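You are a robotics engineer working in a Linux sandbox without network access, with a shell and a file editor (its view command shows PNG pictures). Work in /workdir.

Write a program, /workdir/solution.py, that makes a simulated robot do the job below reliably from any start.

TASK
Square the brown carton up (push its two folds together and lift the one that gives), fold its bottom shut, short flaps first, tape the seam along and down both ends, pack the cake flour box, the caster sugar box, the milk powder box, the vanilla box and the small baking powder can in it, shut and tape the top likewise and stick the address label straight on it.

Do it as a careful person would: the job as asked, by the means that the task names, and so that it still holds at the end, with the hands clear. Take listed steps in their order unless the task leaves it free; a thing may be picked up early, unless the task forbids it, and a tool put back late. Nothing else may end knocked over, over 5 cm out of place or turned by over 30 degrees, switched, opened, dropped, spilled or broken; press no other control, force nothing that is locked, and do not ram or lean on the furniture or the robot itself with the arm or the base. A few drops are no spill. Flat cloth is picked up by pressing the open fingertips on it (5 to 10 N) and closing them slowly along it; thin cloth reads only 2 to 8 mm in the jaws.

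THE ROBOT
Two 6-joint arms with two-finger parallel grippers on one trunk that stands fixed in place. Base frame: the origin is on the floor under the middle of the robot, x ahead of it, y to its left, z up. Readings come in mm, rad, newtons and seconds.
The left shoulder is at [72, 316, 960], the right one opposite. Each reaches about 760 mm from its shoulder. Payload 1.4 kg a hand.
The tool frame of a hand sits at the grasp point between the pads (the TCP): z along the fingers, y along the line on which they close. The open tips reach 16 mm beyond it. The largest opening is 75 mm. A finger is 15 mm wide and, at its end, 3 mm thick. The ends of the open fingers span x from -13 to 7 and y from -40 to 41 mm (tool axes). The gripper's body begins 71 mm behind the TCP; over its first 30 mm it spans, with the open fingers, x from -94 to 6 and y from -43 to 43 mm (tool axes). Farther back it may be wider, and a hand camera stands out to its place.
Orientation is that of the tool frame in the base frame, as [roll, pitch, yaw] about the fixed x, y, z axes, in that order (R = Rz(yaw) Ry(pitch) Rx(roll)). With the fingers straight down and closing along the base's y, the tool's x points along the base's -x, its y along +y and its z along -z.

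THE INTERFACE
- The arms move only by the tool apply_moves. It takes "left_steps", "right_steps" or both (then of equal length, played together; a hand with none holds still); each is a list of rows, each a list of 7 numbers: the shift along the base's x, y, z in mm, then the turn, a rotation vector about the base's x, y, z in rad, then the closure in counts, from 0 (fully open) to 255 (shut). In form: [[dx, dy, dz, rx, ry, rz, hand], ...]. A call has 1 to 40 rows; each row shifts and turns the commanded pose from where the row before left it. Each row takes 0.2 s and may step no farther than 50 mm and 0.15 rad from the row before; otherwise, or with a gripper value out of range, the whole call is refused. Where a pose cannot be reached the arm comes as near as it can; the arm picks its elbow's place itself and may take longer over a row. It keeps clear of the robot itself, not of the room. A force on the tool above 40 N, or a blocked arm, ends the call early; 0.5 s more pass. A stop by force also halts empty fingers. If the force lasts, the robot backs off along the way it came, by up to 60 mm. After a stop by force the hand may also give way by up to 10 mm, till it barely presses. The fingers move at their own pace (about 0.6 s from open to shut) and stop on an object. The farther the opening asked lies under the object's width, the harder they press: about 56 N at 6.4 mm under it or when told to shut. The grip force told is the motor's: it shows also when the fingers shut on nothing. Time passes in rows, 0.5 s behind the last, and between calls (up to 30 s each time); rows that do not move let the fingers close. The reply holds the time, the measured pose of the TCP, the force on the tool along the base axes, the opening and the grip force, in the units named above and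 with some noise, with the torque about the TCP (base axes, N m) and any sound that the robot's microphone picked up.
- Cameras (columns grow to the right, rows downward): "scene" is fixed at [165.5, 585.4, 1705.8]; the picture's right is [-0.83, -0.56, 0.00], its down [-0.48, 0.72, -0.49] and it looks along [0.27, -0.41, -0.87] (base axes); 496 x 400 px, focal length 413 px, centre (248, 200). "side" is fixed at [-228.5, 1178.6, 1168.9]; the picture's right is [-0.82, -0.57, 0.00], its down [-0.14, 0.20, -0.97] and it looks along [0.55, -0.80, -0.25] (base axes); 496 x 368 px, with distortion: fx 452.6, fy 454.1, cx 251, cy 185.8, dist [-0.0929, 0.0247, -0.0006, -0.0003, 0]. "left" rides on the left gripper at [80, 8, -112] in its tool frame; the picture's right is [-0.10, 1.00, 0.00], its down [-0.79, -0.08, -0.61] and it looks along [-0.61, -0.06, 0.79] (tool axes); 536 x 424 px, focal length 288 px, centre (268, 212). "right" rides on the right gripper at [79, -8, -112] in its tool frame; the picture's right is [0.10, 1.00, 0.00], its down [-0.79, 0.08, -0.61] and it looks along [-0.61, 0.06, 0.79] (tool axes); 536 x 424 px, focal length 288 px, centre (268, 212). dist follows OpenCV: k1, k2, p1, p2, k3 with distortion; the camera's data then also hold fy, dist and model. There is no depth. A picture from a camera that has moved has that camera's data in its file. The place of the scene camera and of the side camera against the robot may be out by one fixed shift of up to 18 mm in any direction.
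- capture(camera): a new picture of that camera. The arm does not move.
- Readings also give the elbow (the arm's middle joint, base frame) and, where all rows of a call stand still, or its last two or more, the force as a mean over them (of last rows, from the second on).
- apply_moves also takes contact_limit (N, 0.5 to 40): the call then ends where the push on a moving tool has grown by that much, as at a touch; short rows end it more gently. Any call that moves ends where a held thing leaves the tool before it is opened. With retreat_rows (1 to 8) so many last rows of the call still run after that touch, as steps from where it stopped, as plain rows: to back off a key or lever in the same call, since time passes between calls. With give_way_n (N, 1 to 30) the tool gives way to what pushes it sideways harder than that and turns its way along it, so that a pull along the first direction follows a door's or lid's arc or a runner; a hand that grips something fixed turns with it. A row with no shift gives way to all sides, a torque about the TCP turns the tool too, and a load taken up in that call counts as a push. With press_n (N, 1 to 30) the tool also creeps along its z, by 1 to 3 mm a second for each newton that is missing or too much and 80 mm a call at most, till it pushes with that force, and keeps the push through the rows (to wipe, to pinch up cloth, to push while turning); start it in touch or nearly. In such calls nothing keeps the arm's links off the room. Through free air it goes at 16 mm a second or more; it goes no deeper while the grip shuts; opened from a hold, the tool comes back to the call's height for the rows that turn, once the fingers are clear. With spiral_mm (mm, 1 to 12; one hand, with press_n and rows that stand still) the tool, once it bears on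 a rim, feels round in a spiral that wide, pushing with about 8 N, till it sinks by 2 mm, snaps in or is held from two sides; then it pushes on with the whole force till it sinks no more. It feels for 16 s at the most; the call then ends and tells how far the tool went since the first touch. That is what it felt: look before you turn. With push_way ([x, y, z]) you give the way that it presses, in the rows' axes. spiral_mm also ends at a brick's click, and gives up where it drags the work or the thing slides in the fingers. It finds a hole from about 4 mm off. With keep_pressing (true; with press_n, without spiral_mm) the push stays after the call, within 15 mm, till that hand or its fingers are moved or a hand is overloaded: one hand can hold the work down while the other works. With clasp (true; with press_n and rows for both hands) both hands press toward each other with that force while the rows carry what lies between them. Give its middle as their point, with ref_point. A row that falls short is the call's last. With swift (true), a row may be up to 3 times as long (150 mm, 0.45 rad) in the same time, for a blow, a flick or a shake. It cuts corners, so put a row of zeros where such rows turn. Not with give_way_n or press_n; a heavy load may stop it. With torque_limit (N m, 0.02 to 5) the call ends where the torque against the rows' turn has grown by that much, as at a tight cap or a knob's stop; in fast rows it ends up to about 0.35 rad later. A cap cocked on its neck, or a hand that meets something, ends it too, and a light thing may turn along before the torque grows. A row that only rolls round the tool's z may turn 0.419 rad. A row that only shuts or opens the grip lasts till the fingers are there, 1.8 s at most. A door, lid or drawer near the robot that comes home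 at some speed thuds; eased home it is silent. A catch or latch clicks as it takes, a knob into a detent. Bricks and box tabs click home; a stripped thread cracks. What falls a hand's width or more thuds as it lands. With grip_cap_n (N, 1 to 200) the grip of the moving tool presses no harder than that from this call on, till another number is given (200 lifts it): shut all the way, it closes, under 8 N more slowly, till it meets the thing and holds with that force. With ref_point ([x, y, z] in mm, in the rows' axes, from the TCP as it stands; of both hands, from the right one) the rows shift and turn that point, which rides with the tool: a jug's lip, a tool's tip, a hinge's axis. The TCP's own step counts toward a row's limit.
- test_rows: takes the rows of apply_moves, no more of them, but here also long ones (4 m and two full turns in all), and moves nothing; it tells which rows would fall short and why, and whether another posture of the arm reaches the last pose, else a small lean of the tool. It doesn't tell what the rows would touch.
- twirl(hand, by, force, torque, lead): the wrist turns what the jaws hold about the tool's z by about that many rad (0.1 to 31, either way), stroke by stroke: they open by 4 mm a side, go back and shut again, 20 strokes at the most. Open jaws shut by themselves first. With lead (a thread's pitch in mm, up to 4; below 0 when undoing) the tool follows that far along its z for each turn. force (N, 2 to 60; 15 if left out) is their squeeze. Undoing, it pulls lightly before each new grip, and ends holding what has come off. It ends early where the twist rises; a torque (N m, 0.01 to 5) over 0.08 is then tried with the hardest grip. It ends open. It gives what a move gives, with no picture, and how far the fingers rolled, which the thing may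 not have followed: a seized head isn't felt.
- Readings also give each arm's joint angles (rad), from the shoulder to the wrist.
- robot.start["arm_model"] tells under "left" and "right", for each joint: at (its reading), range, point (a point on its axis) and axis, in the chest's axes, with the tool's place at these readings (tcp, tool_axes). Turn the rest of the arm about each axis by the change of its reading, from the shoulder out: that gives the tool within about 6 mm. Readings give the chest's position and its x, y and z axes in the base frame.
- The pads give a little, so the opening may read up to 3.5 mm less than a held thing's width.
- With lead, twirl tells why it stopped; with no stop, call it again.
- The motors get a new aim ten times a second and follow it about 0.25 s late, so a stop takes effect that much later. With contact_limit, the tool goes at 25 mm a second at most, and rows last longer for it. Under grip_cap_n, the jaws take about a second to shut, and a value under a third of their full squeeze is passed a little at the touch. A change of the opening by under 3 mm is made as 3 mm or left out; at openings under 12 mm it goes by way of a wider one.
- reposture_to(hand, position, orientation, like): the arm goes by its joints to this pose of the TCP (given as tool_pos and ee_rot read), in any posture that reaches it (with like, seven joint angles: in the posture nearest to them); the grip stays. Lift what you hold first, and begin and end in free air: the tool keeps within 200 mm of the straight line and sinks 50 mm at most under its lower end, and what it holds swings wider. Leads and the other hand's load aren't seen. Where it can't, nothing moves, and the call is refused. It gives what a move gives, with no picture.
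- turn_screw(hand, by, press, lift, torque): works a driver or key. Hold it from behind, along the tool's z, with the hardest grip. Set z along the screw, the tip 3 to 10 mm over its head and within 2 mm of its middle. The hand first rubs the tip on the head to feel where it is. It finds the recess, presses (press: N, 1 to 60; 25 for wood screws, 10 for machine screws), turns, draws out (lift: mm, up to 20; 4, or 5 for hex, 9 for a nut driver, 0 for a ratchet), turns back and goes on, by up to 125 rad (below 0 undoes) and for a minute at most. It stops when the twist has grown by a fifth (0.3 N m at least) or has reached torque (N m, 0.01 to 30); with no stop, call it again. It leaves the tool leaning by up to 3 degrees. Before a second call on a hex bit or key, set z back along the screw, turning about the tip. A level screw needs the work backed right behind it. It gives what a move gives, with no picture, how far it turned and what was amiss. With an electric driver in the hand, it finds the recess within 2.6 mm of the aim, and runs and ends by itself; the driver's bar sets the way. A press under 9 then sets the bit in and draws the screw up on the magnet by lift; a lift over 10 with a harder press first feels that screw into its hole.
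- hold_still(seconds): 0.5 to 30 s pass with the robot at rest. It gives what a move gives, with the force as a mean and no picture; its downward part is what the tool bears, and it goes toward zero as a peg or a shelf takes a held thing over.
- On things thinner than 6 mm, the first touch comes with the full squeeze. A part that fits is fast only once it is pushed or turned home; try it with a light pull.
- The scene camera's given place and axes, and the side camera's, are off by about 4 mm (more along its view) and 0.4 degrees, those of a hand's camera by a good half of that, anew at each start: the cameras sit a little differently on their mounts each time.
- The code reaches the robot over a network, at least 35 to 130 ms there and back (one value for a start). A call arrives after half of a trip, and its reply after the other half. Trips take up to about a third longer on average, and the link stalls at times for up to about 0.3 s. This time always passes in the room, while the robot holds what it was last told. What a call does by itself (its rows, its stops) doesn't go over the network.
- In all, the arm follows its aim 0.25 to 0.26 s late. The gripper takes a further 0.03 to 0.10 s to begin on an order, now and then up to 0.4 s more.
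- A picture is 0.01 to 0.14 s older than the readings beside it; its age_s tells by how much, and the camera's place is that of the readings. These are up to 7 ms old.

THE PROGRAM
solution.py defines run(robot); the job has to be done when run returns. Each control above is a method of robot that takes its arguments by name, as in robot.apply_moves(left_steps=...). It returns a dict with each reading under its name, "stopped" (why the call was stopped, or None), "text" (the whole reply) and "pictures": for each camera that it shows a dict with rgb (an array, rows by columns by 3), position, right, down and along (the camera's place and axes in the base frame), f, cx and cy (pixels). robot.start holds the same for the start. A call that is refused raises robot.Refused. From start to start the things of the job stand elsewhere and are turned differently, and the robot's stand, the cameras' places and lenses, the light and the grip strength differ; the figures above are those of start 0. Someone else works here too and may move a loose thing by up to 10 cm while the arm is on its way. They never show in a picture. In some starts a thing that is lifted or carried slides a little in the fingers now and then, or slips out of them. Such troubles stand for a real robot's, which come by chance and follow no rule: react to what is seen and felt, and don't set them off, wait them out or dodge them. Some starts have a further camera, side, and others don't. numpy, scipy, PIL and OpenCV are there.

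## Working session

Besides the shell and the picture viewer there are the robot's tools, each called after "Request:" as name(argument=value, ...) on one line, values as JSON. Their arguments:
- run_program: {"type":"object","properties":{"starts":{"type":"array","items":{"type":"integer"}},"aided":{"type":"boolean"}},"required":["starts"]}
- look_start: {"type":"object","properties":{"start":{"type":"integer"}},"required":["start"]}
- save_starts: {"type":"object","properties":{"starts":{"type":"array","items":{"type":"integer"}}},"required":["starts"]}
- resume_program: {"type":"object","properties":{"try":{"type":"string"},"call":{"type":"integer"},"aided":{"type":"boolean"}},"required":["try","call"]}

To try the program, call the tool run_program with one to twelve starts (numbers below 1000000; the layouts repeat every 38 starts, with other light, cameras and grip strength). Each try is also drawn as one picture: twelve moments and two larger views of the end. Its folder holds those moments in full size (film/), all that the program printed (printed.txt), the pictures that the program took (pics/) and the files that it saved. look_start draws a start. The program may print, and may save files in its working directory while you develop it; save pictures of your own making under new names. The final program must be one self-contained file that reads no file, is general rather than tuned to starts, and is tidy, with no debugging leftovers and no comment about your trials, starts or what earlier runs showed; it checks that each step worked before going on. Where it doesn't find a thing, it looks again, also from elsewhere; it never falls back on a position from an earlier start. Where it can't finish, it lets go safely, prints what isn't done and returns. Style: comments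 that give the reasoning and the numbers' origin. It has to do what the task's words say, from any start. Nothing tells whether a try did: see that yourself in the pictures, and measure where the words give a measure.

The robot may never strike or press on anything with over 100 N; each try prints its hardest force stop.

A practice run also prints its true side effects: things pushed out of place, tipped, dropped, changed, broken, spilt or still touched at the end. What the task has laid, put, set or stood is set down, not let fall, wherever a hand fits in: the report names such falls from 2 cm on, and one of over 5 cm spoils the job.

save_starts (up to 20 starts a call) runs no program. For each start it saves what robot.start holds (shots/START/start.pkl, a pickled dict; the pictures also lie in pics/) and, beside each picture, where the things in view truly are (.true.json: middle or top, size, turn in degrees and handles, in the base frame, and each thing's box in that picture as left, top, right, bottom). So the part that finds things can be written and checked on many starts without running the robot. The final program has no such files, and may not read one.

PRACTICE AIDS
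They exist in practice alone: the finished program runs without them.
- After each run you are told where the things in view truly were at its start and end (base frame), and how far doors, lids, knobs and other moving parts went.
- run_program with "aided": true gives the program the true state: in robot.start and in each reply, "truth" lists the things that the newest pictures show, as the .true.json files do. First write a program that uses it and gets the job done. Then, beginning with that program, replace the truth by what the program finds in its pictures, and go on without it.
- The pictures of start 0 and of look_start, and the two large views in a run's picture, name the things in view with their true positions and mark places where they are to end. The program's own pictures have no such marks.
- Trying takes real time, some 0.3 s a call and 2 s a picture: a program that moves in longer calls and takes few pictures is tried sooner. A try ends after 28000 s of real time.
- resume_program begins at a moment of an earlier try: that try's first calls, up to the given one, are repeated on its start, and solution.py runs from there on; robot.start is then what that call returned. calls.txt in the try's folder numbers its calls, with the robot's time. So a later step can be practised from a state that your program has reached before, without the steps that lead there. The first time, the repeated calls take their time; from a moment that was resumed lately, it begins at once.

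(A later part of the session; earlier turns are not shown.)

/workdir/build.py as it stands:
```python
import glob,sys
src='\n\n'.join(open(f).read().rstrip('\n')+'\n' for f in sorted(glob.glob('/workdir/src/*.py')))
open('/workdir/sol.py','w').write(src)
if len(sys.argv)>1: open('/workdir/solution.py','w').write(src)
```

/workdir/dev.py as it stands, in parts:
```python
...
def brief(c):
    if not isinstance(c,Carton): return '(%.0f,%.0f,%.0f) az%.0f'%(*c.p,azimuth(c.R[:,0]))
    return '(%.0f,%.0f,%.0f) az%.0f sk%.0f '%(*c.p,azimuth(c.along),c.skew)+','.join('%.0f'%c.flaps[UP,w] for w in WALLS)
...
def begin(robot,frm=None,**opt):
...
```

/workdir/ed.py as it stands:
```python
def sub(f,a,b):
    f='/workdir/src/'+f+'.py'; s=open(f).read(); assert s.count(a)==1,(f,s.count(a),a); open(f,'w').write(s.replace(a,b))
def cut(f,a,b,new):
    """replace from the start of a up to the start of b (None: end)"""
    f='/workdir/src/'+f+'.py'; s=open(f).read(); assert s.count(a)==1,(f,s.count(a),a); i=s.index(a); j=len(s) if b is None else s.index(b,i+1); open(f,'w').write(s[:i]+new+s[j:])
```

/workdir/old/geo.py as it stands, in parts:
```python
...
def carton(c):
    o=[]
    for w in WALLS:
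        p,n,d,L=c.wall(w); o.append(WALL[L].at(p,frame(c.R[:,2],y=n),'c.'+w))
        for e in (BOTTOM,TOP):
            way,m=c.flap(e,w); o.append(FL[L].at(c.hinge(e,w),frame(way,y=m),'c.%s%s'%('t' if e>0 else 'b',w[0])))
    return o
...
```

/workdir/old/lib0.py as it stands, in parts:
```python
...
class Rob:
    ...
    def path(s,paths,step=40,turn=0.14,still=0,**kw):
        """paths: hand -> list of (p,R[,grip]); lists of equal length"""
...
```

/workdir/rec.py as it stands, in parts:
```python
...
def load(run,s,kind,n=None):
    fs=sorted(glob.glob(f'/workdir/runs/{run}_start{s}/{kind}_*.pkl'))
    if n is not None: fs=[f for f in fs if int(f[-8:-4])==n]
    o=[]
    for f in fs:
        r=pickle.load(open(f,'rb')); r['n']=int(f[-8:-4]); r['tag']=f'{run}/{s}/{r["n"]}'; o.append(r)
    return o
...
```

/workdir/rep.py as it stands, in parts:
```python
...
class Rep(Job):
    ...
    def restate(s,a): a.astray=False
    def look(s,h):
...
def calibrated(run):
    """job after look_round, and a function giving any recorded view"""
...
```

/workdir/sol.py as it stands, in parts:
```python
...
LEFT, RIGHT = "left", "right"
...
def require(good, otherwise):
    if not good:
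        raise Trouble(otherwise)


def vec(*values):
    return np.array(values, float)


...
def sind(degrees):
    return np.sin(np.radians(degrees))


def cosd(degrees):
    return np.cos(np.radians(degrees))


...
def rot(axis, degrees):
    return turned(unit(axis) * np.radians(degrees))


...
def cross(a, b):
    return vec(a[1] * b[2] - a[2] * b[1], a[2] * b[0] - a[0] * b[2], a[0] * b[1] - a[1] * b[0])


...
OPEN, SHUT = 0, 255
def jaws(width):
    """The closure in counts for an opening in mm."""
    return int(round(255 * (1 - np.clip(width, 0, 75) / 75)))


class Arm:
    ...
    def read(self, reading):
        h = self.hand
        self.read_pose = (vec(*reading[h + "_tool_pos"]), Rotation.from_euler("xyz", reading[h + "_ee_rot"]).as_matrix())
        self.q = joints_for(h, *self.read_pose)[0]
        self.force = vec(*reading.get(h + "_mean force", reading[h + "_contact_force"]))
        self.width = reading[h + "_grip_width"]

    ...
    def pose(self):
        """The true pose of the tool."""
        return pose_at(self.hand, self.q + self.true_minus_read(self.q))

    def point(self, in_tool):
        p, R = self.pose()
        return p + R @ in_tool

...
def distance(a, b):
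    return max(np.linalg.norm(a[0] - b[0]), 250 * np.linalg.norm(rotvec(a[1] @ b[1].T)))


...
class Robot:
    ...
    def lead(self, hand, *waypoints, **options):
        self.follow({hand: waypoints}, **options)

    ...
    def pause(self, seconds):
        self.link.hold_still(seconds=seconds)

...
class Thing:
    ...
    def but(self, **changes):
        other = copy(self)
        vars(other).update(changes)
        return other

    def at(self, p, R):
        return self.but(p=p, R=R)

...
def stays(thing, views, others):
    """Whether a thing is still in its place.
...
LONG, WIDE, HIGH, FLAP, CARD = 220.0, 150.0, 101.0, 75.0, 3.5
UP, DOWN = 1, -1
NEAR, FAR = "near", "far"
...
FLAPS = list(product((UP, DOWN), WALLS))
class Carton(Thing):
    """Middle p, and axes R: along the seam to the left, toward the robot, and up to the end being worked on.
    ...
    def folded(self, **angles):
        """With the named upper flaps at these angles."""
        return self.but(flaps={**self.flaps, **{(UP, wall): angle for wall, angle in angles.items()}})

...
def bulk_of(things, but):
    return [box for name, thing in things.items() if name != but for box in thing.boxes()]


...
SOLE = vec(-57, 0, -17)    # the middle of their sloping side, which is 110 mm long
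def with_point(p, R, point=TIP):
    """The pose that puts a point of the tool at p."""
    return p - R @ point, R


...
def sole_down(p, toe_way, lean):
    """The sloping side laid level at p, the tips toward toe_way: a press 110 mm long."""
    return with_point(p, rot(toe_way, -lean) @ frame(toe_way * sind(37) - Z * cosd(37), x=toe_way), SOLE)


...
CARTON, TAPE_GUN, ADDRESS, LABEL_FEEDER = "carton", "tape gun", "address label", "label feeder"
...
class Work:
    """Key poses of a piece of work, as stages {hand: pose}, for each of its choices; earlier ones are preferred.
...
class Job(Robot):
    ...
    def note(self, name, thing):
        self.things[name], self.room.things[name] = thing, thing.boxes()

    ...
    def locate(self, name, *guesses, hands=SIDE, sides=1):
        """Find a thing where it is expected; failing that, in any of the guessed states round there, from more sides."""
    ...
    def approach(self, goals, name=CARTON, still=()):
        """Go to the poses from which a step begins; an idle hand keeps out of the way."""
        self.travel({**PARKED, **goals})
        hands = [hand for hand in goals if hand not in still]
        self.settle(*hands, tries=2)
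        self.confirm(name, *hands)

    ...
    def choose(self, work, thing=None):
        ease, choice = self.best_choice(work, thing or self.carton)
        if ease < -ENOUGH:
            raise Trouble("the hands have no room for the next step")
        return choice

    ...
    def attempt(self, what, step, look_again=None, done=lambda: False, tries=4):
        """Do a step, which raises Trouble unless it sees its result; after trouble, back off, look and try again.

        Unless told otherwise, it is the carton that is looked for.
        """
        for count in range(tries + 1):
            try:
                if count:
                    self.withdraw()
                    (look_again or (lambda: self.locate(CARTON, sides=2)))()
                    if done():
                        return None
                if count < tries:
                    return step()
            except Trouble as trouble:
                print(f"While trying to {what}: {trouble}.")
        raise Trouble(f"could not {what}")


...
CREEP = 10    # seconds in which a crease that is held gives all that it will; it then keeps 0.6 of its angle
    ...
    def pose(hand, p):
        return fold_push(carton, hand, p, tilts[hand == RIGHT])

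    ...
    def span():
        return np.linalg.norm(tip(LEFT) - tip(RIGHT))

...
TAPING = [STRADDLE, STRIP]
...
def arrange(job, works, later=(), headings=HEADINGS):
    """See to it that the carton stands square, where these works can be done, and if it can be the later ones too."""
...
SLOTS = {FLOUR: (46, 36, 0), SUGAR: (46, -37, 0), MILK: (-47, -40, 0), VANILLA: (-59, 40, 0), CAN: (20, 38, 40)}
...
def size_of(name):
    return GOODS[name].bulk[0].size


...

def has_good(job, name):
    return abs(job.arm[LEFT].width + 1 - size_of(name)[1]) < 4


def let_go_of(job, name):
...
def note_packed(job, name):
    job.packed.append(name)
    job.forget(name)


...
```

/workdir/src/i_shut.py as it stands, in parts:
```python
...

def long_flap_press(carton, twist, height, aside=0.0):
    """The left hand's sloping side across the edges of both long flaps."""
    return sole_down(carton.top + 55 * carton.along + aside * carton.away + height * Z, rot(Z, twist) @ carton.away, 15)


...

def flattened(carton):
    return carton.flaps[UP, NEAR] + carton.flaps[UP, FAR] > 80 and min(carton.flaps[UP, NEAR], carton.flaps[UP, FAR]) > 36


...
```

```bash
cd /workdir && cat src/k_move.py src/m_label.py; grep -n "doubted\|attempt(" src/*.py | cut -c1-120
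```

```text
# ----------------------------------------------------------------------------------------------
# Moving the erect carton with two fingertips: sliding it, turning it round, and turning it over.
# ----------------------------------------------------------------------------------------------
# The very end of a finger slides on card with next to no friction. Its outer side holds, as long as the wall's
# normal is 1.3 times nearer to the closing direction than to the fingers'. These turns do, for a normal along x.
POKE_TURNS = [rot(X, swing) @ rot(Y, lean) @ frame(-Z, y=X) @ rot(Z, roll + half)
              for lean, rolls in ((33, (-22, 0, 22)), (24, (-50, -25, 0, 25, 50)), (15, (-66, -45, 45, 66)))
              for roll, half, swing in product(rolls, (0, 180), range(-75, 76, 15))]


def poke(p, normal, R):
    """The fingers' end is centred on p, so that it rolls from corner to corner and does not drag the wall along."""
    return with_point(p - ((TIP_CORNERS - TIP) @ (normal @ R)).min() * normal, R)


def pokes(job, hand, spots):
    """The smoothest run of poses that keeps a fingertip on the spots (point, normal, carton), for as many as can be reached."""
    fixed, layers, total, last = job.room.boxes(but=(CARTON,)), [], None, None
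    for p, normal, carton in spots:
        options, boxes, to_wall = [], fixed + carton.boxes(), rot(Z, azimuth(normal))
        for pose in (poke(p, normal, to_wall @ R) for R in POKE_TURNS):
            q, room = joints_for(hand, *pose, job.arm[hand].offset)
            if room > 0.1 and (last is None or np.linalg.norm(last - q * JOINT_LEVER, axis=1).min() < 260):
                # The farther from the touch, the more room is asked for.
                balls = arm_balls(hand, q, 0)
                far = np.linalg.norm(balls[:, :3] - p, axis=1)
                gap = gaps((balls + np.outer(np.clip(0.12 * far - 3, 0, 14), (0, 0, 0, 1)))[far > 26], boxes).min()
                if gap > 0 and job.arm[hand].room(shifted(pose, 22 * normal)) > 0.02:
                    options.append((pose, q * JOINT_LEVER, 60 * max(0, 0.4 - room) + 6 * max(0, 4 - gap)))
        if not options:
            break
        poses, postures, costs = zip(*options)
        sums = np.zeros((len(poses), 1)) if last is None else total + (cdist(postures, last) / 20) ** 2
        total, last = sums.min(1) + costs, np.array(postures)
        layers.append((poses, sums.argmin(1)))
    way, k = [], layers and total.argmin()
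    for poses, before in reversed(layers):
        way.insert(0, poses[k])
        k = before[k]
    return way


def clasping(job, states, wall, height, asides):
    """Take the carton through these states between the right fingertip on a wall and the left one opposite.

    They lie so far over the walls' middles and, anticlockwise, aside of them. Returns for how many states the arms' reach
    lasts, and the function that does it. A squeeze of 8 N holds 5 N; the table's friction on the full carton is some 2 N.
    """
    def spot(state, name, aside):
        middle, normal, _, _ = state.wall(name)
        return middle + CARD * normal + aside * cross(Z, normal) + height * Z, normal, state

    spots = {hand: [spot(state, name, aside) for state in states]
             for hand, name, aside in zip(SIDE, (OPPOSITE[wall], wall), asides)}
    ways = {hand: pokes(job, hand, spots[hand]) for hand in SIDE}
    count = min(map(len, ways.values()))

    def stage(k, gap, squeeze=0.0):
        return {hand: (*shifted(ways[hand][k], gap * spots[hand][k][1]), -squeeze * spots[hand][k][1]) for hand in SIDE}

    def act():
        for arm in job.arm.values():
            arm.grip, arm.touch = SHUT, TIP
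        job.approach({hand: pose[:2] for hand, pose in stage(0, 20).items()})
        job.lead_both(stage(0, -4), speed=40, wait=1)
        job.lead_both(*(stage(k, -4, 8) for k in range(count)), speed=60, wait=2)
        job.lead_both(stage(count - 1, 0), stage(count - 1, 22), speed=50)
        job.locate(CARTON, states[count - 1])

    return count, act


def on_the_way(carton, goal, turn):
    shares = np.linspace(0, 1, int(abs(turn) / 16) + 3)
    return [carton.put(*(carton.p + share * (goal.p - carton.p))[:2], azimuth(carton.along) + share * turn) for share in shares]


def slide_carton(job, goal):
    """Clasp it by the middles of its end walls; where flaps overhang them, by its long walls, or beside or under the flaps."""
    states, plans = on_the_way(job.carton, goal, azimuth(goal.along) - azimuth(job.carton.along)), []
    for wall, height, aside in ((RIGHT, 5, 0), (NEAR, 10, 0), (RIGHT, 10, 56), (NEAR, 10, 60), (RIGHT, -30, 0)):
        plans.append(clasping(job, states, wall, height, (aside, -aside)))
        if plans[-1][0] == len(states):
            break
    count, act = max(plans, key=lambda plan: plan[0])
    require(count > 1, "the fingers cannot get at the carton's walls")
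    act()


def turning_stroke(job, goal, most):
    """Clasp two opposite walls and turn the carton anticlockwise; 6 mm off their middles the squeeze itself helps."""
    carton, plans = job.carton, []
    for wall in WALLS:
        # The right fingertip can follow its wall from the side near the robot round to the far side.
        start = azimuth(carton.wall(wall)[1])
        turn = min(most, -35 - start)
        if start > -168 and turn > 5:
            states = on_the_way(carton, goal, turn)
            count, act = clasping(job, states, wall, 20, (6, 6))
            plans.append((turn * (count - 1) / (len(states) - 1), act))
    turn, act = max(plans, key=lambda plan: plan[0], default=(0, None))
    require(turn > 5, "the fingers cannot get at the carton's walls")
    act()


def turn_round(job, goal):
    """Turn the carton anticlockwise till it stands as the goal does, with its ends swapped."""
    def missing():
        return (azimuth(goal.along) + 180 - azimuth(job.carton.along) + 45) % 360 - 45

    for _ in range(6):
        if missing() < 9:
            return job.note(CARTON, job.carton.ends_swapped())
        job.attempt("turn the carton round", lambda: turning_stroke(job, goal, missing()), done=lambda: missing() < 9)
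    raise Trouble("could not turn the carton round")


def arrange(job, works, later=(), headings=HEADINGS):
    """See to it that the carton stands square, where these works can be done, and if it can be the later ones too."""
    for _ in range(3):
        carton = job.carton
        if not job.suits(works, carton):
            goal = job.standing_place(works, later, carton, headings)
            elsewhere = distance(goal.pose, carton.pose) > 10
            if elsewhere and carton.firm:
                slide_carton(job, goal)
            elif elsewhere:
                carry(job, works, later)
        # Pushed at its ends, a carton that is more than 7 degrees out of square folds up.
        if not job.carton.firm and abs(job.carton.skew - 90) > 5:
            handle(job, SHEAR, job.carton)


def pivot_of(carton):
    """Where the carton is to hang: 41 mm from its middle toward the open end, which is 30 mm beyond its centre of gravity.

    Bottom up, it has to begin tipping while it still rests on the table, else it breaks loose late and swings wildly.
    For that the pivot lies 20 mm aside: the carton's 1.2 N then outdo the fingertips' friction of about 15 N mm.
    """
    return carton.p - 41 * carton.taped[0] * (carton.R[:, 2] + 0.49 * carton.stands * carton.away)


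def pivot_stages(carton, tilts, places):
    """The fingertips on the end walls, at each (away from the pivot, height over the table, gap)."""
    under = pivot_of(carton) * [1, 1, 0] + TABLE * Z
    return [{hand: end_clasp(hand, under + away * carton.away + height * Z, carton.along, gap, tilt)
             for hand, tilt in zip(SIDE, tilts)} for away, height, gap in places]


# Its corners lie up to 137 mm from the pivot. It hangs 30 degrees short of upright, and is rolled the rest on the table.
HANGING = 152
ROLLING_OFF = ((-55, HANGING), (-52, 142), (-20, 124), (0, 97))
CLASP_TILTS = ((20, 34), (20, 45), (34, 34), (10, 45))
CLASP = Work(lambda carton, tilts: pivot_stages(carton.but(taped=(UP,)), tilts, ((0, 80, 24), (15, HANGING, 0))), CLASP_TILTS)
UNCLASP = Work(lambda carton, tilts: pivot_stages(carton, tilts, ((*ROLLING_OFF[0], 0), (*ROLLING_OFF[-1], 24))), CLASP_TILTS)


def rolled(carton, angle):
    """With its taped end turned so far away from the robot, from straight up."""
    R = rot(carton.along, angle) @ np.column_stack([carton.along, -carton.away, Z])
    carton = (carton if UP in carton.taped else carton.faces_swapped()).at(carton.p, R).resting()
    return carton.faces_swapped() if angle == 180 else carton


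def find_rolled(job):
    """Upright and bottom up, the carton has the same outline; the tape on top tells them apart."""
    carton = job.locate(CARTON, job.carton, *(rolled(job.carton, angle) for angle in (180, 90, -90)))
    if carton.stands:
        seam = rolled(carton, 0).top + np.outer(range(-90, 91, 15), carton.along)
        bottom_up = tape_on(job.pictures(carton.p + 20 * Z, SIDE), seam, carton.away, Z).mean() > 0.6
        if bottom_up != (UP in carton.taped):
            job.locate(CARTON, rolled(carton, 0 if bottom_up else 180))


def turn_over(job):
    """Lifted by two fingertips, the carton tips over between them by itself, whether it stands bottom up or lies on a side."""
    arrange(job, [CLASP])
    carton = job.carton
    goal = job.standing_place([UNCLASP], [*OPENING, *packing(job, SLOTS)], rolled(carton, 180), range(100, 131, 5))
    (tilts,) = job.choose(Work(lambda state, tilts: CLASP.stages(state, tilts) + UNCLASP.stages(goal, tilts), CLASP_TILTS))
    # From its side it hangs straight, so it is set down with no more roll than the way it came asks for.
    way = 1 if carton.stands else 0.4 * np.sign(carton.R[:, 2] @ carton.away)
    low = pivot_of(carton)[2] - TABLE

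    def stage(state, away, height, gap=-3.0, squeeze=5.0):
        poses, = pivot_stages(state, tilts, [(way * away, height, gap)])
        return {hand: (*pose, squeeze * (0.12 * Z - SIDE[hand] * state.along)) for hand, pose in poses.items()}

    for arm in job.arm.values():
        arm.grip, arm.touch = SHUT, TIP
    job.approach({hand: pose[:2] for hand, pose in stage(carton, 0, low, 24).items()})
    job.lead_both(stage(carton, 0, low, -5, 0), speed=40, wait=1)
    job.lead_both(stage(carton, 0, low), speed=40, wait=2)
    job.lead_both(stage(carton, 15, low + 12), stage(carton, 15, 115), speed=30)
    # Slowly while its corners pass under the pivot, for little damps the swing.
    job.lead_both(stage(carton, 15, HANGING), speed=10, wait=4)
    job.note(CARTON, goal)
    job.lead_both(stage(goal, *ROLLING_OFF[0]), speed=40, wait=3)
    job.lead_both(*(stage(goal, *place) for place in ROLLING_OFF[1:]), speed=25, wait=2)
    job.lead_both(*(stage(goal, *ROLLING_OFF[-1], gap, 0) for gap in (0, 25)), speed=50)
    find_rolled(job)
    require(UP not in job.carton.taped, "the carton did not tip over")
# ----------------------------------------------------------------------------------------------
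# The label. As the leaflet shows it: lengthwise on one long flap, centred, from the edge to the seam.
# ----------------------------------------------------------------------------------------------
LABEL_BITE = 20.0    # the label overhangs the feeder's peel bar by some 28 mm
LABEL_BALLS = np.array(list(product((-13, 37, 87), (-30, 30), (-8,), (16.0,))))


def label_axes(skew):
    """The tool's axes in those of the pinched end; the hand is skewed to stay clear of the robot."""
    return rot(Z, skew) @ frame(X, y=Z)


def label_jaws(pitch):
    """The opening at which the upper fingertip passes 6 mm over the label while the lower one is 4 mm under it."""
    return (LABEL_BITE * sind(pitch) + 10) / cosd(pitch)


def label_pinch(label, skew, pitch, width, bend=0.0, back=0.0, height=0.0):
    """The lower finger's face under the free end, which is bent up about the first third; or so far back and over it."""
    end = label.p + label.R @ (LABEL_LENGTH / 3 * vec(-0.5 - cosd(bend), 0, sind(bend)) + vec(-back, 0, height))
    R = label.R @ rot(Y, pitch)
    return with_point(end + R @ vec(LABEL_BITE, 0, width / 2), R @ label_axes(skew))


def before_label(label, pitch, skew, height):
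    return label_pinch(label, skew, pitch, label_jaws(pitch), 0, LABEL_BITE * cosd(pitch) + 7, height)


class HangingLabel(Thing):
    """The label in the jaws, with p at the fingertips: from its pinched third on, the other two droop."""

    spread = (5, 5, 2, 2, 2, 4, 8, 8)

    def __init__(self, p, R):
        self.p, self.R, self.droops = p, R, vec(15, 3)

    def changed(self, by):
        by = np.pad(by, (0, 8 - len(by)))
        return super().changed(by).but(droops=self.droops + by[6:])

    def boxes(self):
        thirds, start = [], -LABEL_BITE * X
        for droop in np.cumsum([0, *self.droops]):
            R = rot(Y, droop)
            thirds.append(Box(start + LABEL_LENGTH / 6 * R[:, 0], R, (LABEL_LENGTH / 3, LABEL_WIDTH, 0.4)))
            start = start + LABEL_LENGTH / 3 * R[:, 0]
        return self.placed(thirds)

    solids = boxes

    def edges(self):
        """Its outline: the creases between the thirds do not show."""
        ends, faces = box_edges(self.boxes())
        kept = [12 * third + edge for third in range(3) for edge in range(4)] + [4, 6, 29, 31]
        return ends[kept], faces[kept]


def label_place(carton):
    """On the long flap to the right, its free end toward the robot."""
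    along = carton.along * np.sign(carton.along[0])
    return LABEL.at(carton.top + 36 * cross(along, Z), np.column_stack([along, cross(Z, along), Z]))


def laying(carton, hold, back, height):
    """The hand with the label's far end dipped by 25 degrees, the pinched end so far back from its place and over it."""
    place = label_place(carton)
    return holding(place.at(place.p + place.R @ vec(LABEL_BITE - LABEL_LENGTH / 2 - back, 0, height), place.R @ rot(Y, 25)), hold)


def label_press(carton, tilt, along, height):
    place = label_place(carton)
    return touching(place.p + place.R @ vec(along, 0, height), Z, pointing(tilt, azimuth(place.p - vec(60, -300, 0))))


# The far end touches first; then the hand comes down on an arc about it, opens a little and draws back.
LAYING_ARC = (-18, 85), (-16, 52), (-7, 35), (-2, 20), (0, 6)
DRAWING_BACK = (12, 9), (40, 10), (60, 50)
PINCHING = Work(lambda label, *choice: [{RIGHT: before_label(label, *choice, height)} for height in (-4, 40, 90)],
                (35, 45, 53, 60, 65), (15, 24, 5), touches=(ADDRESS, LABEL_FEEDER), width=40, enough=2 * ENOUGH)
PRESSING = Work(lambda carton, tilt: [{RIGHT: label_press(carton, tilt, *place)} for place in ((-45, 0), (45, 0), (0, 40))],
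                (20, 32, 44), touches=(ADDRESS,))


def take_label(job, pitch, skew):
    """The hand cannot lie level here. So the lower finger first lifts the free end, which the jaws then bend down."""
    label, arm, width = job.things[ADDRESS], job.arm[RIGHT], label_jaws(pitch)

    def pose(opening, bend, height=0.0):
        return *label_pinch(label, skew, pitch, opening, bend, 0, height), 0 * Z, jaws(opening)

    arm.grip, arm.touch = jaws(width), TIP
    job.approach({RIGHT: before_label(label, pitch, skew, 40)}, ADDRESS)
    view = job.look(RIGHT)
    view.doubt = ON_HAND
    label = fitted(label, (4, 4, 4, 0, 0, 2), [view], [], CLOSE_REACHES)[0]
    job.lead(RIGHT, before_label(label, pitch, skew, -4), speed=60, wait=1)
    job.settle(RIGHT, tries=2)
    job.lead(RIGHT, pose(width, 0, -4), speed=30, wait=1)
    job.lead(RIGHT, *(pose(share * width, (1 - share) * pitch) for share in np.linspace(0.9, 0, 10)), speed=15, wait=3)
    require(arm.width < 2, "the fingers caught the feeder")
    del job.room.things[ADDRESS]
    arm.held = carried(LABEL_BALLS, TIP, label_axes(skew).T)
    job.lead(RIGHT, pose(0, pitch, 40), pose(0, pitch, 85), speed=40, wait=1)


def put_label_back(job):
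    label, (pitch, skew) = job.things[ADDRESS], job.choose(PINCHING, job.things[ADDRESS])
    job.travel({RIGHT: label_pinch(label, skew, pitch, 0, pitch, 0, 85)})
    job.lead(RIGHT, label_pinch(label, skew, pitch, 0, pitch), speed=40, wait=1)
    job.arm[RIGHT].held = None
    job.grip({RIGHT: jaws(label_jaws(pitch))}, wait=3)


def measure_label(job):
    """The other hand's camera tells whether the label came along, and how it has shifted and turned between the pads."""
    arm, (at, axes), views = job.arm[RIGHT], job.hold, []
    guess, arm.held = HangingLabel(arm.point(at), arm.pose()[1] @ axes), LABEL_BALLS[:0]
    for swing in (0, -40, 30):
        views += job.pictures(guess.p + 45 * guess.R[:, 0] - 10 * Z, [LEFT], swing, 330)
        label, sure = found(guess, views, [], grid(16, 16, 4), range(-12, 13, 4))
        if sure >= SURE:
            p, R = hold_of(label, guess.pose)
            return at + axes @ (p * [1, 1, 0]), axes @ rot(Z, azimuth(R[:, 0]))
    arm.held = None
    raise Trouble("the label is not in the fingers")


def lay_label(job):
    arm = job.arm[RIGHT]
    if arm.held is None:
        pitch, skew = job.choose(PINCHING, job.things[ADDRESS])
        job.hold = TIP, label_axes(skew).T
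        places = LAYING_ARC[::4] + DRAWING_BACK[1:]
        work = Work(lambda carton: [{RIGHT: laying(carton, job.hold, *place)} for place in places])
        arrange(job, [work, PRESSING], headings=range(35, 81, 5))
        take_label(job, pitch, skew)
    job.bring(RIGHT, lambda carton: laying(carton, job.hold, *LAYING_ARC[0]))
    hold = measure_label(job)
    job.lead(RIGHT, *(laying(job.carton, hold, *place) for place in LAYING_ARC), speed=30, wait=1)
    arm.held = None
    job.grip({RIGHT: jaws(10)}, wait=4)
    job.lead(RIGHT, *(laying(job.carton, hold, *place) for place in DRAWING_BACK), speed=30)


def press_label(job):
    carton, arm, (tilt,) = job.carton, job.arm[RIGHT], job.choose(PRESSING)
    arm.grip, arm.touch = SHUT, TIP
    job.approach({RIGHT: label_press(carton, tilt, 0, 40)})
    for along in (38, 0, -38):
        job.lead(RIGHT, *((*label_press(carton, tilt, along, height), -force * Z)
                          for height, force in ((15, 0), (-2, 0), (-2, 7))), speed=40, wait=3)
        job.lead(RIGHT, (*label_press(carton, tilt, along, 0), 0 * Z), label_press(carton, tilt, along, 15), speed=60)
    job.lead(RIGHT, label_press(carton, tilt, -38, 40))
    label = job.locate(ADDRESS, label_place(carton))
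    return abs(azimuth(label.R.T @ label_place(carton).R[:, 0]))


def stick_label(job):
    arm = job.arm[RIGHT]

    def look_again():
        job.travel(PARKED)
        job.locate(CARTON)
        if arm.held is None:
            job.locate_with([LABEL_FEEDER], ADDRESS, hands=[RIGHT])

    try:
        job.attempt("lay the label on", lambda: lay_label(job), look_again)
    finally:
        if arm.held is not None:
            put_label_back(job)
    require(job.attempt("press the label down", lambda: press_label(job)) < 6, "the label is askew")
src/g_job.py:34:        self.doubted = None      # the thing that the last close look did not bear out
src/g_job.py:89:            if fits[0][1] < SURE or side > 1 or self.doubted is not None:
src/g_job.py:111:        thing, doubted, self.doubted = self.things[name], self.doubted, None
src/g_job.py:112:        if doubted is None or distance(doubted.pose, thing.pose) > 12:
src/g_job.py:114:                self.doubted = thing
src/g_job.py:129:            if self.doubted is not self.carton:
src/g_job.py:218:    def attempt(self, what, step, look_again=None, done=lambda: False, tries=4):
src/i_shut.py:186:        job.attempt("bend a short flap", lambda: bend_short_flap(job, hand), done=lambda: bent(job.car
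src/i_shut.py:187:    job.attempt("fold the short flaps", lambda: fold_short_flaps(job, deep))
src/i_shut.py:191:            job.attempt("fold a long flap", lambda: crease(job, wall), done=lambda: creased(job.carton
src/i_shut.py:192:    job.attempt("press the long flaps down", lambda: flatten(job), done=lambda: flattened(job.carton))
src/j_tape.py:66:    job.attempt(why, lambda: slide_gun(job, goal()), lambda: find_gun(job), lambda: gun_lies_at(job.thi
src/j_tape.py:267:    job.attempt("tape the seam", lambda: tape_right_half(job, []), look_again, tries=5)
src/j_tape.py:269:    job.attempt("tape the seam's other half", lambda: tape_right_half(job, later), look_again, tries=5
src/k_move.py:114:        job.attempt("turn the carton round", lambda: turning_stroke(job, goal, missing()), done=lambda
src/l_pack.py:240:    job.attempt("spread the long flaps", lambda: spread_long_flaps(job))
src/l_pack.py:241:    job.attempt("splay the short flaps", lambda: splay_short_flaps(job))
src/l_pack.py:243:        job.attempt(f"pack the {name}", lambda: pack(job, name), lambda: look_for(name), lambda: name 
src/m_label.py:168:        job.attempt("lay the label on", lambda: lay_label(job), look_again)
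src/m_label.py:172:    require(job.attempt("press the label down", lambda: press_label(job)) < 6, "the label is askew")
src/z_run.py:9:    job.attempt("square the carton up", lambda: square_up(job), lambda: find_lying(job, job.carton.skew),
src/z_run.py:15:    job.attempt("stand the carton up", lambda: carry(job, [], shutting(job)),
src/z_run.py:28:    job.attempt("turn the carton over", lambda: turn_over(job), lambda: find_rolled(job), lambda: UP not
```

```bash
cd /workdir && cat src/e_things.py; cat runs/088_start206/printed.txt; grep -n -B3 -A2 "missed" runs/rep_start206/log.txt | cut -c1-150; ls runs/088_start206/pics | tr '\n' ' ' | cut -c1-3000
```

```text
# ----------------------------------------------------------------------------------------------
# The other things, with sizes as measured in pictures. All start at the middle of where they may be.
# ----------------------------------------------------------------------------------------------
TRAY_FLOOR, BOARD_TOP = TABLE + 4, TABLE + 8
FLOUR, SUGAR, MILK, VANILLA, CAN = "cake flour box", "caster sugar box", "milk powder box", "vanilla box", "baking powder can"


def block(middle, *size):
    return Box(middle, np.eye(3), size)


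def packet(hue, *size):
    """A box on the tray. Its faces bear white labels, so its colour shows near their rims."""
    rim = np.array([(x, y, 0.5) for x, y in product((-0.46, -0.2, 0.2, 0.46), (-0.43, 0.43))]) * size
    return Thing((450, 420, TRAY_FLOOR + size[2] / 2), [block(0 * Z, *size)], paint=(hue, 0.15, rim))


GOODS = {FLOUR: packet(219, 110, 55, 40), SUGAR: packet(341, 90, 50, 35), MILK: packet(135, 70, 45, 30),
         VANILLA: packet(274, 75, 30, 28),
         # Of the can, the borders of the orange on its lid and side show best.
         CAN: Thing((450, 420, TRAY_FLOOR + 20), (), [(20 * Z, 20.5, 1), (13 * Z, 24.6, -1), (-16 * Z, 24.6, -1)],
                    [block(0 * Z, 50, 50, 40)], (28, 0.42, np.array(list(product((-10, 10), (-10, 10), (-5, 10))))))}
TRAY = Thing((430, 390, TABLE + 6), [block(0 * Z, 220, 320, 12)])
BOARD = Thing((470, -390, TABLE + 4), [block(0 * Z, 340, 280, 8)])
LEAFLET = Thing((660, 60, TABLE), [Box(rot(Y, 30) @ vec(1, 0, 148.5), rot(Y, 30), (2, 420, 297))],
                bulk=[Box(rot(Y, 30) @ vec(20, 0, 148.5), rot(Y, 30), (40, 420, 297))])
TABLE_EDGE = Thing((290, 0, TABLE), [block(0 * Z, 0.2, 900, 0.2)])
FEEDER = Thing((420, -450, BOARD_TOP + 37), [block(0 * Z, 107, 119, 73)])
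LABEL_LENGTH, LABEL_WIDTH = 114.0, 76.0
# Its glaring white looks larger than it is, and so nearer: the label's height is not left to the fit.
LABEL = Thing((390, -450, BOARD_TOP + 75), [block(0 * Z, LABEL_LENGTH, LABEL_WIDTH, 0.4)]).but(spread=(10, 10, 0, 0, 0, 6))
# The tape gun lies on its side: x from the handle to the roller, z up. Tape runs from the roll over the roller.
ROLL, ROLLER, HANDLE = vec(35.5, 9.3, 0), vec(142, -50, 0), vec(-87.5, -17, 0)
GUN = Thing((480, -300, BOARD_TOP + 29), [block(HANDLE, 127, 21, 28)],
            [(ROLL + 23.7 * Z, 53, 1), (ROLL + 23.7 * Z, 37.4, 1), (ROLLER + 24 * Z, 12, 1)],
            [block(HANDLE, 127, 22, 28), block(ROLL, 100, 100, 58), block(vec(115, -38, 0), 78, 48, 56)],
            (0, 0.3, np.array([ROLL + vec(x, y, 24) for x, y in product((-18, 18), repeat=2)]
                              + [HANDLE + vec(x, 0, 10) for x in (-50, -17, 17, 50)])))


def flat_carton():
    """The carton as it comes: bottom flaps toward the robot, the end walls risen by 2 degrees."""
    return Carton(vec(450, 20, TABLE + CARD + WIDE / 2 * sind(2)), np.column_stack([Y, -Z, -X]), 2.0)


def bulk_of(things, but):
    return [box for name, thing in things.items() if name != but for box in thing.boxes()]
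While trying to tape the seam's other half: the tape does not take on the end wall.
While trying to pack the cake flour box: the cake flour box is not where it was.
While trying to pack the cake flour box: stopped in row 5 (left hand): the held thing left the tool; the commanded pose is now the measured one.
While trying to pack the milk powder box: the milk powder box is not where it was.
While trying to pack the vanilla box: the vanilla box is not where it was.
While trying to pack the vanilla box: the fingers missed it.
While trying to pack the vanilla box: the vanilla box is not where it was.
While trying to pack the vanilla box: the fingers missed it.
Stopped: could not pack the vanilla box. Not done: packing, folding the top shut, taping the top, sticking the label on, putting the tape gun back.
000_left.json 000_left.png 000_right.json 000_right.png 000_scene.json 000_scene.png 000_side.json 000_side.png 002_left.json 002_left.png 003_right.json 003_right.png 005_left.json 005_left.png 006_right.json 006_right.png 009_left.json 009_left.png 010_right.json 010_right.png 012_left.json 012_left.png 013_right.json 013_right.png 016_left.json 016_left.png 017_right.json 017_right.png 019_left.json 019_left.png 020_right.json 020_right.png 023_left.json 023_left.png 024_right.json 024_right.png 026_left.json 026_left.png 028_right.json 028_right.png 030_left.json 030_left.png 031_right.json 031_right.png 035_left.json 035_left.png 039_right.json 039_right.png 044_right.json 044_right.png 057_right.json 057_right.png 062_left.json 062_left.png 063_right.json 063_right.png 097_left.json 097_left.png 098_right.json 098_right.png 103_left.json 103_left.png 116_left.json 116_left.png 117_right.json 117_right.png 121_left.json 121_left.png 132_left.json 132_left.png 133_right.json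 133_right.png 137_left.json 137_left.png 138_right.json 138_right.png 145_left.json 145_left.png 146_right.json 146_right.png 151_right.json 151_right.png 152_left.json 152_left.png 159_left.json 159_left.png 160_right.json 160_right.png 164_left.json 164_left.png 165_right.json 165_right.png 172_left.json 172_left.png 173_right.json 173_right.png 177_left.json 177_left.png 190_left.json 190_left.png 191_right.json 191_right.png 195_left.json 195_left.png 207_left.json 207_left.png 208_right.json 208_right.png 212_left.json 212_left.png 220_left.json 220_left.png 221_right.json 221_right.png 225_right.json 225_right.png 227_right.json 227_right.png 234_right.json 234_right.png 238_left.json 238_left.png 243_right.json 243_right.png 279_right.json 279_right.png 288_right.json 288_right.png 291_left.json 291_left.png 292_right.json 292_right.png 295_right.json 295_right.png 301_left.json 301_left.png 302_right.json 302_right.png 310_left.json 310_left.png 311_right.json 311_right.png 315_left.json 315_left.png 316_right.json 316_right.png 324_left.json 324_left.png 325_right.json 325_right.png 328_right.json 328_right.png 332_right.json 332_right.png 339_right.json 339_right.png 343_left.json 343_left.png 348_right.json 348_right.png 378_right.json 378_right.png 388_right.json 388_right.png 392_left.json 392_left.png 393_right.json 393_right.png 396_right.json 396_right.png 398_right.json 398_right.png 405_right.json 405_right.png 409_left.json 409_left.png 414_right.json 414_right.png 429_right.json 429_right.png 440_right.json 440_right.png 443_left.json 443_left.png 444_right.json 444_right.png 447_right.json 447_right.png 451_left.json 451_left.png 452_right.json 452_right.png 463_left.json 463_left.png 464_right.json 464_right.png 467_left.json 467_left.png 468_right.json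 468_right.png 473_left.json 473_left.png 474_right.json 474_right.png 481_left.json 481_left.png 482_right.json 482_right.png 487_left.json 487_left.png 488_right.json 488_right.png 494_left.json 494_grep: runs/rep_start206/log.txt: No such file or directory
```

```bash
cd /workdir && cat > /tmp/e1.py <<'E'
from ed import *
sub('g_job','''        self.doubted = None      # the thing that the last close look did not bear out
''','''        self.doubted = {}        # the things that a close look did not bear out during this step
''')
sub('g_job','side > 1 or self.doubted is not None:','side > 1 or self.doubted:')
sub('g_job','''        thing, doubted, self.doubted = self.things[name], self.doubted, None
        if doubted is None or distance(doubted.pose, thing.pose) > 12:
            if not stays(thing, [self.look(hand) for hand in hands], bulk_of(self.things, name)):
                self.doubted = thing
''','''        thing = self.things[name]
        if name not in self.doubted or distance(self.doubted[name].pose, thing.pose) > 12:
            if not stays(thing, [self.look(hand) for hand in hands], bulk_of(self.things, name)):
                self.doubted[name] = thing
''')
sub('g_job','if self.doubted is not self.carton:','if self.doubted.get(CARTON) is not self.carton:')
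sub('g_job','done=lambda: False, tries=4):','done=lambda: False, tries=6):')
sub('g_job','''        for count in range(tries + 1):
            try:
                if count:''','''        self.doubted = {}
        for count in range(tries + 1):
            try:
                if count:''')
sub('j_tape','look_again, tries=5)\n    turn_round','look_again)\n    turn_round')
sub('j_tape','look_again, tries=5)','look_again)')
sub('z_run','tries=7','tries=9')
sub('l_pack','''def has_good(job, name):
    return abs(job.arm[LEFT].width + 1 - size_of(name)[1]) < 4
''','''def has_good(job, name):
    """The pads give by up to 3.5 mm; canted jaws span a box on the slant, which is up to 8 mm more."""
    return -5 < job.arm[LEFT].width - size_of(name)[1] < 9
''')
cut('i_shut','def long_flap_press(','def flattened(','''def long_flap_press(carton, twist, height, aside=0.0, dip=0.0):
    """The left hand's sloping side across the edges of both long flaps, its far end dipped by so many degrees."""
    middle = carton.top + 55 * carton.along + aside * carton.away + height * Z
    return with_point(middle, rot(carton.along, dip) @ sole_down(middle, rot(Z, twist) @ carton.away, 15)[1], SOLE)


DIP = 11
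FLATTEN = Work(lambda carton, twist: [{LEFT: long_flap_press(carton, twist, *place)} for place in ((0,), (90,), (90, 5, DIP))],
               (15, 5, 25))


def flatten(job):
    """Press both long flaps right down, so that they spring back no farther than the jaws can span.

    Friction locks an edge that has to slide under the hand while its flap stands steeper than 37 degrees. So the hand
    first rides on the far edge, dipped toward it, and then on the near one, till both flaps are at 55 degrees.
    """
    arrange(job, [FLATTEN], TAPING)
    carton, arm, (twist,) = job.carton, job.arm[LEFT], job.choose(FLATTEN)
    near, far = carton.flaps[UP, NEAR], carton.flaps[UP, FAR]
    met = max(far, near + DIP)    # the far flap's angle by the time that the hand meets the near one

    def stage(angles, dip, force, above=-6.0):
        aside = FLAP * (sind(angles[0]) - sind(55) + max(sind(met) - sind(angles[1]), 0))
        height = max(FLAP * cosd(angle) + (s * FLAP * (1 - sind(angle)) - aside) * sind(dip) for s, angle in zip((-1, 1), angles))
        return *long_flap_press(carton, twist, height + above, aside, dip), -force * Z

    arm.grip, arm.touch = SHUT, SOLE
    job.approach({LEFT: stage((near, far), DIP, 0, 22)[:2]})
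    job.lead(LEFT, stage((near, far), DIP, 1), speed=40, wait=1)
    job.lead(LEFT, stage((near, (far + met) / 2), DIP, 6), stage((near, met), DIP, 7), stage((55, 55), 0, 12),
             (*long_flap_press(carton, twist, 0), -13 * Z), speed=25, wait=1)
    job.pause(CREEP)
    down = arm.point(SOLE)[2] < carton.top[2] + 22
    job.lead(LEFT, *((*long_flap_press(carton, twist, height), -force * Z) for height, force in ((25, 3), (45, 0), (75, 0))),
             speed=70)
    require(down, "the long flaps locked under the hand")
    job.locate(CARTON, carton.folded(near=50, far=50, left=88, right=88))
    require(flattened(job.carton), "the long flaps stand up too far")


''')
E
python3 - < /tmp/e1.py; cat ed.py; python3 build.py; sed -n '/^def long_flap_press/,/^def shutting/p' src/i_shut.py | tail -14; awk '$1>=540' runs/088_start206/calls.txt | tail -75 | awk '{printf "%s:%s:%s ",$1,$2,substr($4,1,1)}'
```

```text
def sub(f,a,b):
    f='/workdir/src/'+f+'.py'; s=open(f).read(); assert s.count(a)==1,(f,s.count(a),a); open(f,'w').write(s.replace(a,b))
def cut(f,a,b,new):
    """replace from the start of a up to the start of b (None: end)"""
    f='/workdir/src/'+f+'.py'; s=open(f).read(); assert s.count(a)==1,(f,s.count(a),a); i=s.index(a); j=len(s) if b is None else s.index(b,i+1); open(f,'w').write(s[:i]+new+s[j:])
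    job.pause(CREEP)
    down = arm.point(SOLE)[2] < carton.top[2] + 22
    job.lead(LEFT, *((*long_flap_press(carton, twist, height), -force * Z) for height, force in ((25, 3), (45, 0), (75, 0))),
             speed=70)
    require(down, "the long flaps locked under the hand")
    job.locate(CARTON, carton.folded(near=50, far=50, left=88, right=88))
    require(flattened(job.carton), "the long flaps stand up too far")


def flattened(carton):
    return carton.flaps[UP, NEAR] + carton.flaps[UP, FAR] > 80 and min(carton.flaps[UP, NEAR], carton.flaps[UP, FAR]) > 36


def shutting(job):
551:1114.6:a 552:1115.4:a 553:1117.7:a 554:1122.0:a 555:1123.6:a 556:1123.6:c 557:1123.7:c 558:1131.6:a 559:1132.6:a 560:1132.7:c 561:1133.8:a 562:1134.8:a 563:1136.7:a 564:1141.7:a 565:1143.5:a 566:1143.5:c 567:1143.6:c 568:1151.3:a 569:1152.1:a 570:1152.2:c 571:1158.1:a 572:1159.1:a 573:1160.1:a 574:1161.0:a 575:1162.0:a 576:1163.0:a 577:1164.4:a 578:1167.3:a 579:1169.5:a 580:1170.3:a 581:1171.3:a 582:1172.3:a 583:1174.3:a 584:1179.5:a 585:1181.0:a 586:1181.1:c 587:1181.2:c 588:1186.8:a 589:1187.6:a 590:1187.7:c 591:1193.4:a 592:1194.4:a 593:1195.3:a 594:1195.4:c 595:1196.5:a 596:1197.5:a 597:1199.5:a 598:1204.4:a 599:1206.2:a 600:1206.3:c 601:1206.3:c 602:1214.4:a 603:1215.1:a 604:1215.2:c 605:1221.1:a 606:1222.1:a 607:1223.0:a 608:1224.0:a 609:1225.0:a 610:1226.4:a 611:1229.3:a 612:1231.6:a 613:1232.3:a 614:1233.3:a 615:1234.3:a 616:1236.3:a 617:1241.4:a 618:1243.0:a 619:1243.1:c 620:1243.2:c 621:1248.8:a 622:1249.6:a 623:1249.7:c 624:1250.8:a 625:1254.6:a 
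```

```bash
cd /workdir && export OPENBLAS_NUM_THREADS=1 && cat > /tmp/ad.py <<'E'
import pickle,sys
from rep import *
for run in ('088_start210','088_start206'):
    job,view=calibrated(run)
    d={a:b for a,b in job.__dict__.items() if a not in('link','reading')}
    pickle.dump(d,open('/workdir/old/cal_%s.pkl'%run,'wb'))
    print({n:brief(t) for n,t in job.things.items()},file=sys.stderr)
E
mkdir -p /tmp/junk && cd /tmp/junk && PYTHONPATH=/workdir python3 - < /tmp/ad.py >/dev/null; cd /workdir
cat >> dev.py <<'E'
def adopt(robot,run,n):
    """a job for a resumed self-contained run: calibration from its replay, the arms as they now read"""
    job,_=begin(robot); job.link.n=n; job.__dict__.update(pickle.load(open('/workdir/old/cal_%s.pkl'%run,'rb'))); job.doubted={}
    for a in job.arm.values(): a.read(robot.start); a.aim=a.pose(); a.command=a.read_pose; a.grip=jaws(a.width)
    return job
E
cat > solution.py <<'E'
def run(robot):
    print(robot.start['text'])
E
grep -n "def begin" -A3 dev.py | head -5
```

```text
163:def begin(robot,frm=None,**opt):
164-    global MOVES
165-    OPT.update(opt); sys.stdout=open('log.txt','w',buffering=1); MOVES=open('moves.txt','w',buffering=1)
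166-    if frm is None: return Job(Link(robot)),0Traceback (most recent call last):
  File "<stdin>", line 2, in <module>
  File "/workdir/rep.py", line 5, in <module>
    import dev, sol
  File "/workdir/dev.py", line 5, in <module>
    import sol
  File "/workdir/sol.py", line 7, in <module>
    import cv2
ModuleNotFoundError: No module named 'cv2'
```

Request:
resume_program(try="088_start206", call=578)

```text
start 206: the program ran to its end; ended at 1167 s after 0 calls; force stops 0; side effects: kit vanilla is still touched; picture: runs/090_start206/film.png
truly, at the start (base frame, mm): brown carton middle [431.0, 111.0, 742.0], turned -103.0 degrees; cake flour box middle [419.0, 615.0, 764.0], turned -11.0 degrees; brown carton inside top [388.0, 121.0, 818.0], turned -103.0 degrees; caster sugar box middle [403.0, 531.0, 761.0], turned -11.0 degrees; milk powder box middle [344.0, 464.0, 759.0], turned -11.0 degrees; vanilla box middle [336.0, 396.0, 758.0], turned -11.0 degrees; small baking powder can middle [439.0, 412.0, 764.0], turned -11.0 degrees; address label middle [379.0, -398.0, 823.0], turned -92.0 degrees; label feeder middle [405.0, -399.0, 785.0], turned -92.0 degrees; white goods tray middle [398.0, 507.0, 746.0], turned -11.0 degrees; tape board middle [467.0, -330.0, 744.0], turned -92.0 degrees; red tape gun middle [474.0, -255.0, 777.0], turned -2.0 degrees; brown carton left bottom flap middle [356.0, 164.0, 748.0], turned to 0.0 degrees (shut 90.0, open 0.0); brown carton left wall middle [439.0, 146.0, 748.0], turned to 2.0 degrees (shut 90.0, open 0.0); brown carton front bottom flap middle [344.0, 131.0, 742.0], turned to 0.0 degrees (shut 90.0, open 0.0); brown carton right wall middle [391.0, -69.0, 744.0], turned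 to 2.0 degrees (shut 90.0, open 0.0)
truly, at the end (base frame, mm): brown carton middle [358.0, 52.0, 792.0], turned 124.0 degrees; cake flour box middle [421.0, 157.0, 767.0], turned -55.0 degrees; brown carton inside top [422.0, 94.0, 748.0], turned 124.0 degrees; caster sugar box middle [365.0, 117.0, 765.0], turned -56.0 degrees; milk powder box middle [410.0, 41.0, 762.0], turned -56.0 degrees; vanilla box middle [336.0, 397.0, 758.0], turned -11.0 degrees; small baking powder can middle [439.0, 412.0, 764.0], turned -11.0 degrees; address label middle [379.0, -398.0, 823.0], turned -92.0 degrees; white goods tray middle [398.0, 507.0, 746.0], turned -11.0 degrees; brown carton right wall middle [358.0, 190.0, 792.0], turned to 87.5 degrees (shut 90.0, open 0.0); brown carton right top flap middle [346.0, 207.0, 871.0], turned to -33.3 degrees (shut 90.0, open 0.0); label feeder middle [405.0, -399.0, 785.0], turned -92.0 degrees; tape board middle [467.0, -330.0, 744.0], turned -92.0 degrees; brown carton back wall middle [482.0, 142.0, 792.0], turned to 92.5 degrees (shut 90.0, open 0.0); brown carton back bottom flap middle [450.0, 121.0, 742.0], turned to 90.2 degrees (shut 90.0, open 0.0); brown carton back top flap middle [485.0, 144.0, 881.0], turned to -5.6 degrees (shut 90.0, open 0.0)
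truly, parts that move: brown carton left bottom flap turns from 90 (shut) to 0 (open) degrees: 0 at the start, 0 to 143.6 on the way, 89.9 at the end; brown carton left wall turns from 90 (shut) to 0 (open) degrees: 2 at the start, 2 to 135 on the way, 87.5 at the end; brown carton front bottom flap turns from 90 (shut) to 0 (open) degrees: 0 at the start, -0.9 to 90.3 on the way, 90.2 at the end; brown carton right wall turns from 90 (shut) to 0 (open) degrees: 2 at the start, 2 to 135 on the way, 87.5 at the end; brown carton left top flap turns from 90 (shut) to 0 (open) degrees: 0 at the start, -61.9 to 1.7 on the way, -34.1 at the end; brown carton right bottom flap turns from 90 (shut) to 0 (open) degrees: -0 at the start, -0 to 149 on the way, 89.9 at the end; brown carton back bottom flap turns from 90 (shut) to 0 (open) degrees: 0 at the start, -16.6 to 90.3 on the way, 90.2 at the end; brown carton back wall turns from 90 (shut) to 0 (open) degrees: 178 at the start, 45 to 178 on the way, 92.5 at the end
clock: 1167.3
left_tool_pos: [331.2, 405.2, 772.1]
left_ee_rot: [-2.738, 0.501, -3.1]
left_contact_force: [-1.0, 0.3, 4.9]
left_mean force: [-0.48, 0.47, 2.84]
left_torque: [0.02, 0.04, 0.0]
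left_grip_width: 34.0
left_grip_force: 12.4
left_joint angles: [-0.627, 0.405, 0.0, 2.337, 0.213, 0.963, -0.628]
left_elbow: [161.0, 373.1, 1202.9]
right_tool_pos: [351.3, -474.0, 995.8]
right_ee_rot: [3.128, 0.442, 2.922]
right_contact_force: [1.9, -0.9, 1.7]
right_mean force: [2.69, -1.73, 1.5]
right_torque: [0.06, 0.02, -0.01]
right_grip_width: 0.0
right_grip_force: 41.7
right_joint angles: [-0.578, 0.033, 0.0, 1.742, 0.953, 1.407, -0.326]
right_elbow: [83.9, -316.0, 1224.2]
left joints allow a turn about the tool's z of: [1.396, -2.793]
chest position: [0.1, 0.0, 960.2]
chest axes: [[1.0, 0.0, 0.0001], [0.0, 1.0, 0.0], [-0.0001, 0.0, 1.0]]
```

```bash
cd /workdir && export OPENBLAS_NUM_THREADS=1 && cd /tmp/junk && PYTHONPATH=/workdir:$PYTHONPATH python3 - < /tmp/ad.py >/dev/null; cd /workdir; ls -la old/cal_*
cat > solution.py <<'E'
import sys; sys.path.insert(0,'/workdir')
from dev import *
def run(robot):
    job=adopt(robot,'088_start206',578)
    T={t['name']:t for t in robot.start.get('truth') or []}
    print(list(T))
E
```

```text
-rw-r--r-- 1 agent agent 45606 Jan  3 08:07 old/cal_088_start206.pkl
-rw-r--r-- 1 agent agent 45606 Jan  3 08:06 old/cal_088_start210.pkl{'leaflet': '(600,101,742) az2', 'carton': '(393,108,746) az83 sk2 0,0,0,0', 'board': '(409,-277,743) az2', 'cake flour box': '(483,437,763) az93', 'caster sugar box': '(399,434,761) az92', 'milk powder box': '(321,476,759) az92', 'vanilla box': '(253,469,758) az92', 'baking powder can': '(293,372,764) az0', 'tray': '(376,437,741) az92', 'tape gun': '(413,-202,778) az2', 'address label': '(328,-351,823) az2', 'label feeder': '(359,-350,785) az2'}
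{'leaflet': '(623,152,742) az-16', 'carton': '(403,28,747) az76 sk2 0,0,0,0', 'board': '(449,-341,743) az-4', 'cake flour box': '(421,607,763) az168', 'caster sugar box': '(403,524,761) az168', 'milk powder box': '(343,458,759) az168', 'vanilla box': '(334,390,758) az168', 'baking powder can': '(438,404,763) az0', 'tray': '(398,503,743) az168', 'tape gun': '(457,-265,778) az-5', 'address label': '(358,-406,823) az-3', 'label feeder': '(391,-409,785) az-3'}
```

```bash
cd /workdir && cat > solution.py <<'E'
import sys; sys.path.insert(0,'/workdir')
from dev import *
def run(robot):
    job=adopt(robot,'088_start210',680)
    for n in SLOTS: note_packed(job,n)
    g=job.things[TAPE_GUN]; job.gun_home=g; job.gun_rest=g.at(vec(506,-249,779),rot(Z,-58)); job.note(TAPE_GUN,job.gun_rest)
    a=vec(cosd(108),sind(108),0)
    c=Carton(vec(419,122,791),np.column_stack([a,-cross(a,Z),Z])); c=c.but(taped=(DOWN,),flaps={k:90.*(k[0]==DOWN) for k in FLAPS}).folded(left=86,right=87,near=37,far=24)
    job.note(CARTON,c)
    for a in job.arm.values(): job.restate(a)
    job.locate(CARTON)
    try: flatten(job)
    except Trouble as t: print('FAILED',t)
    job.locate(CARTON,sides=2)
E
python3 -c "import solution"
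```

```text
(no output)
```

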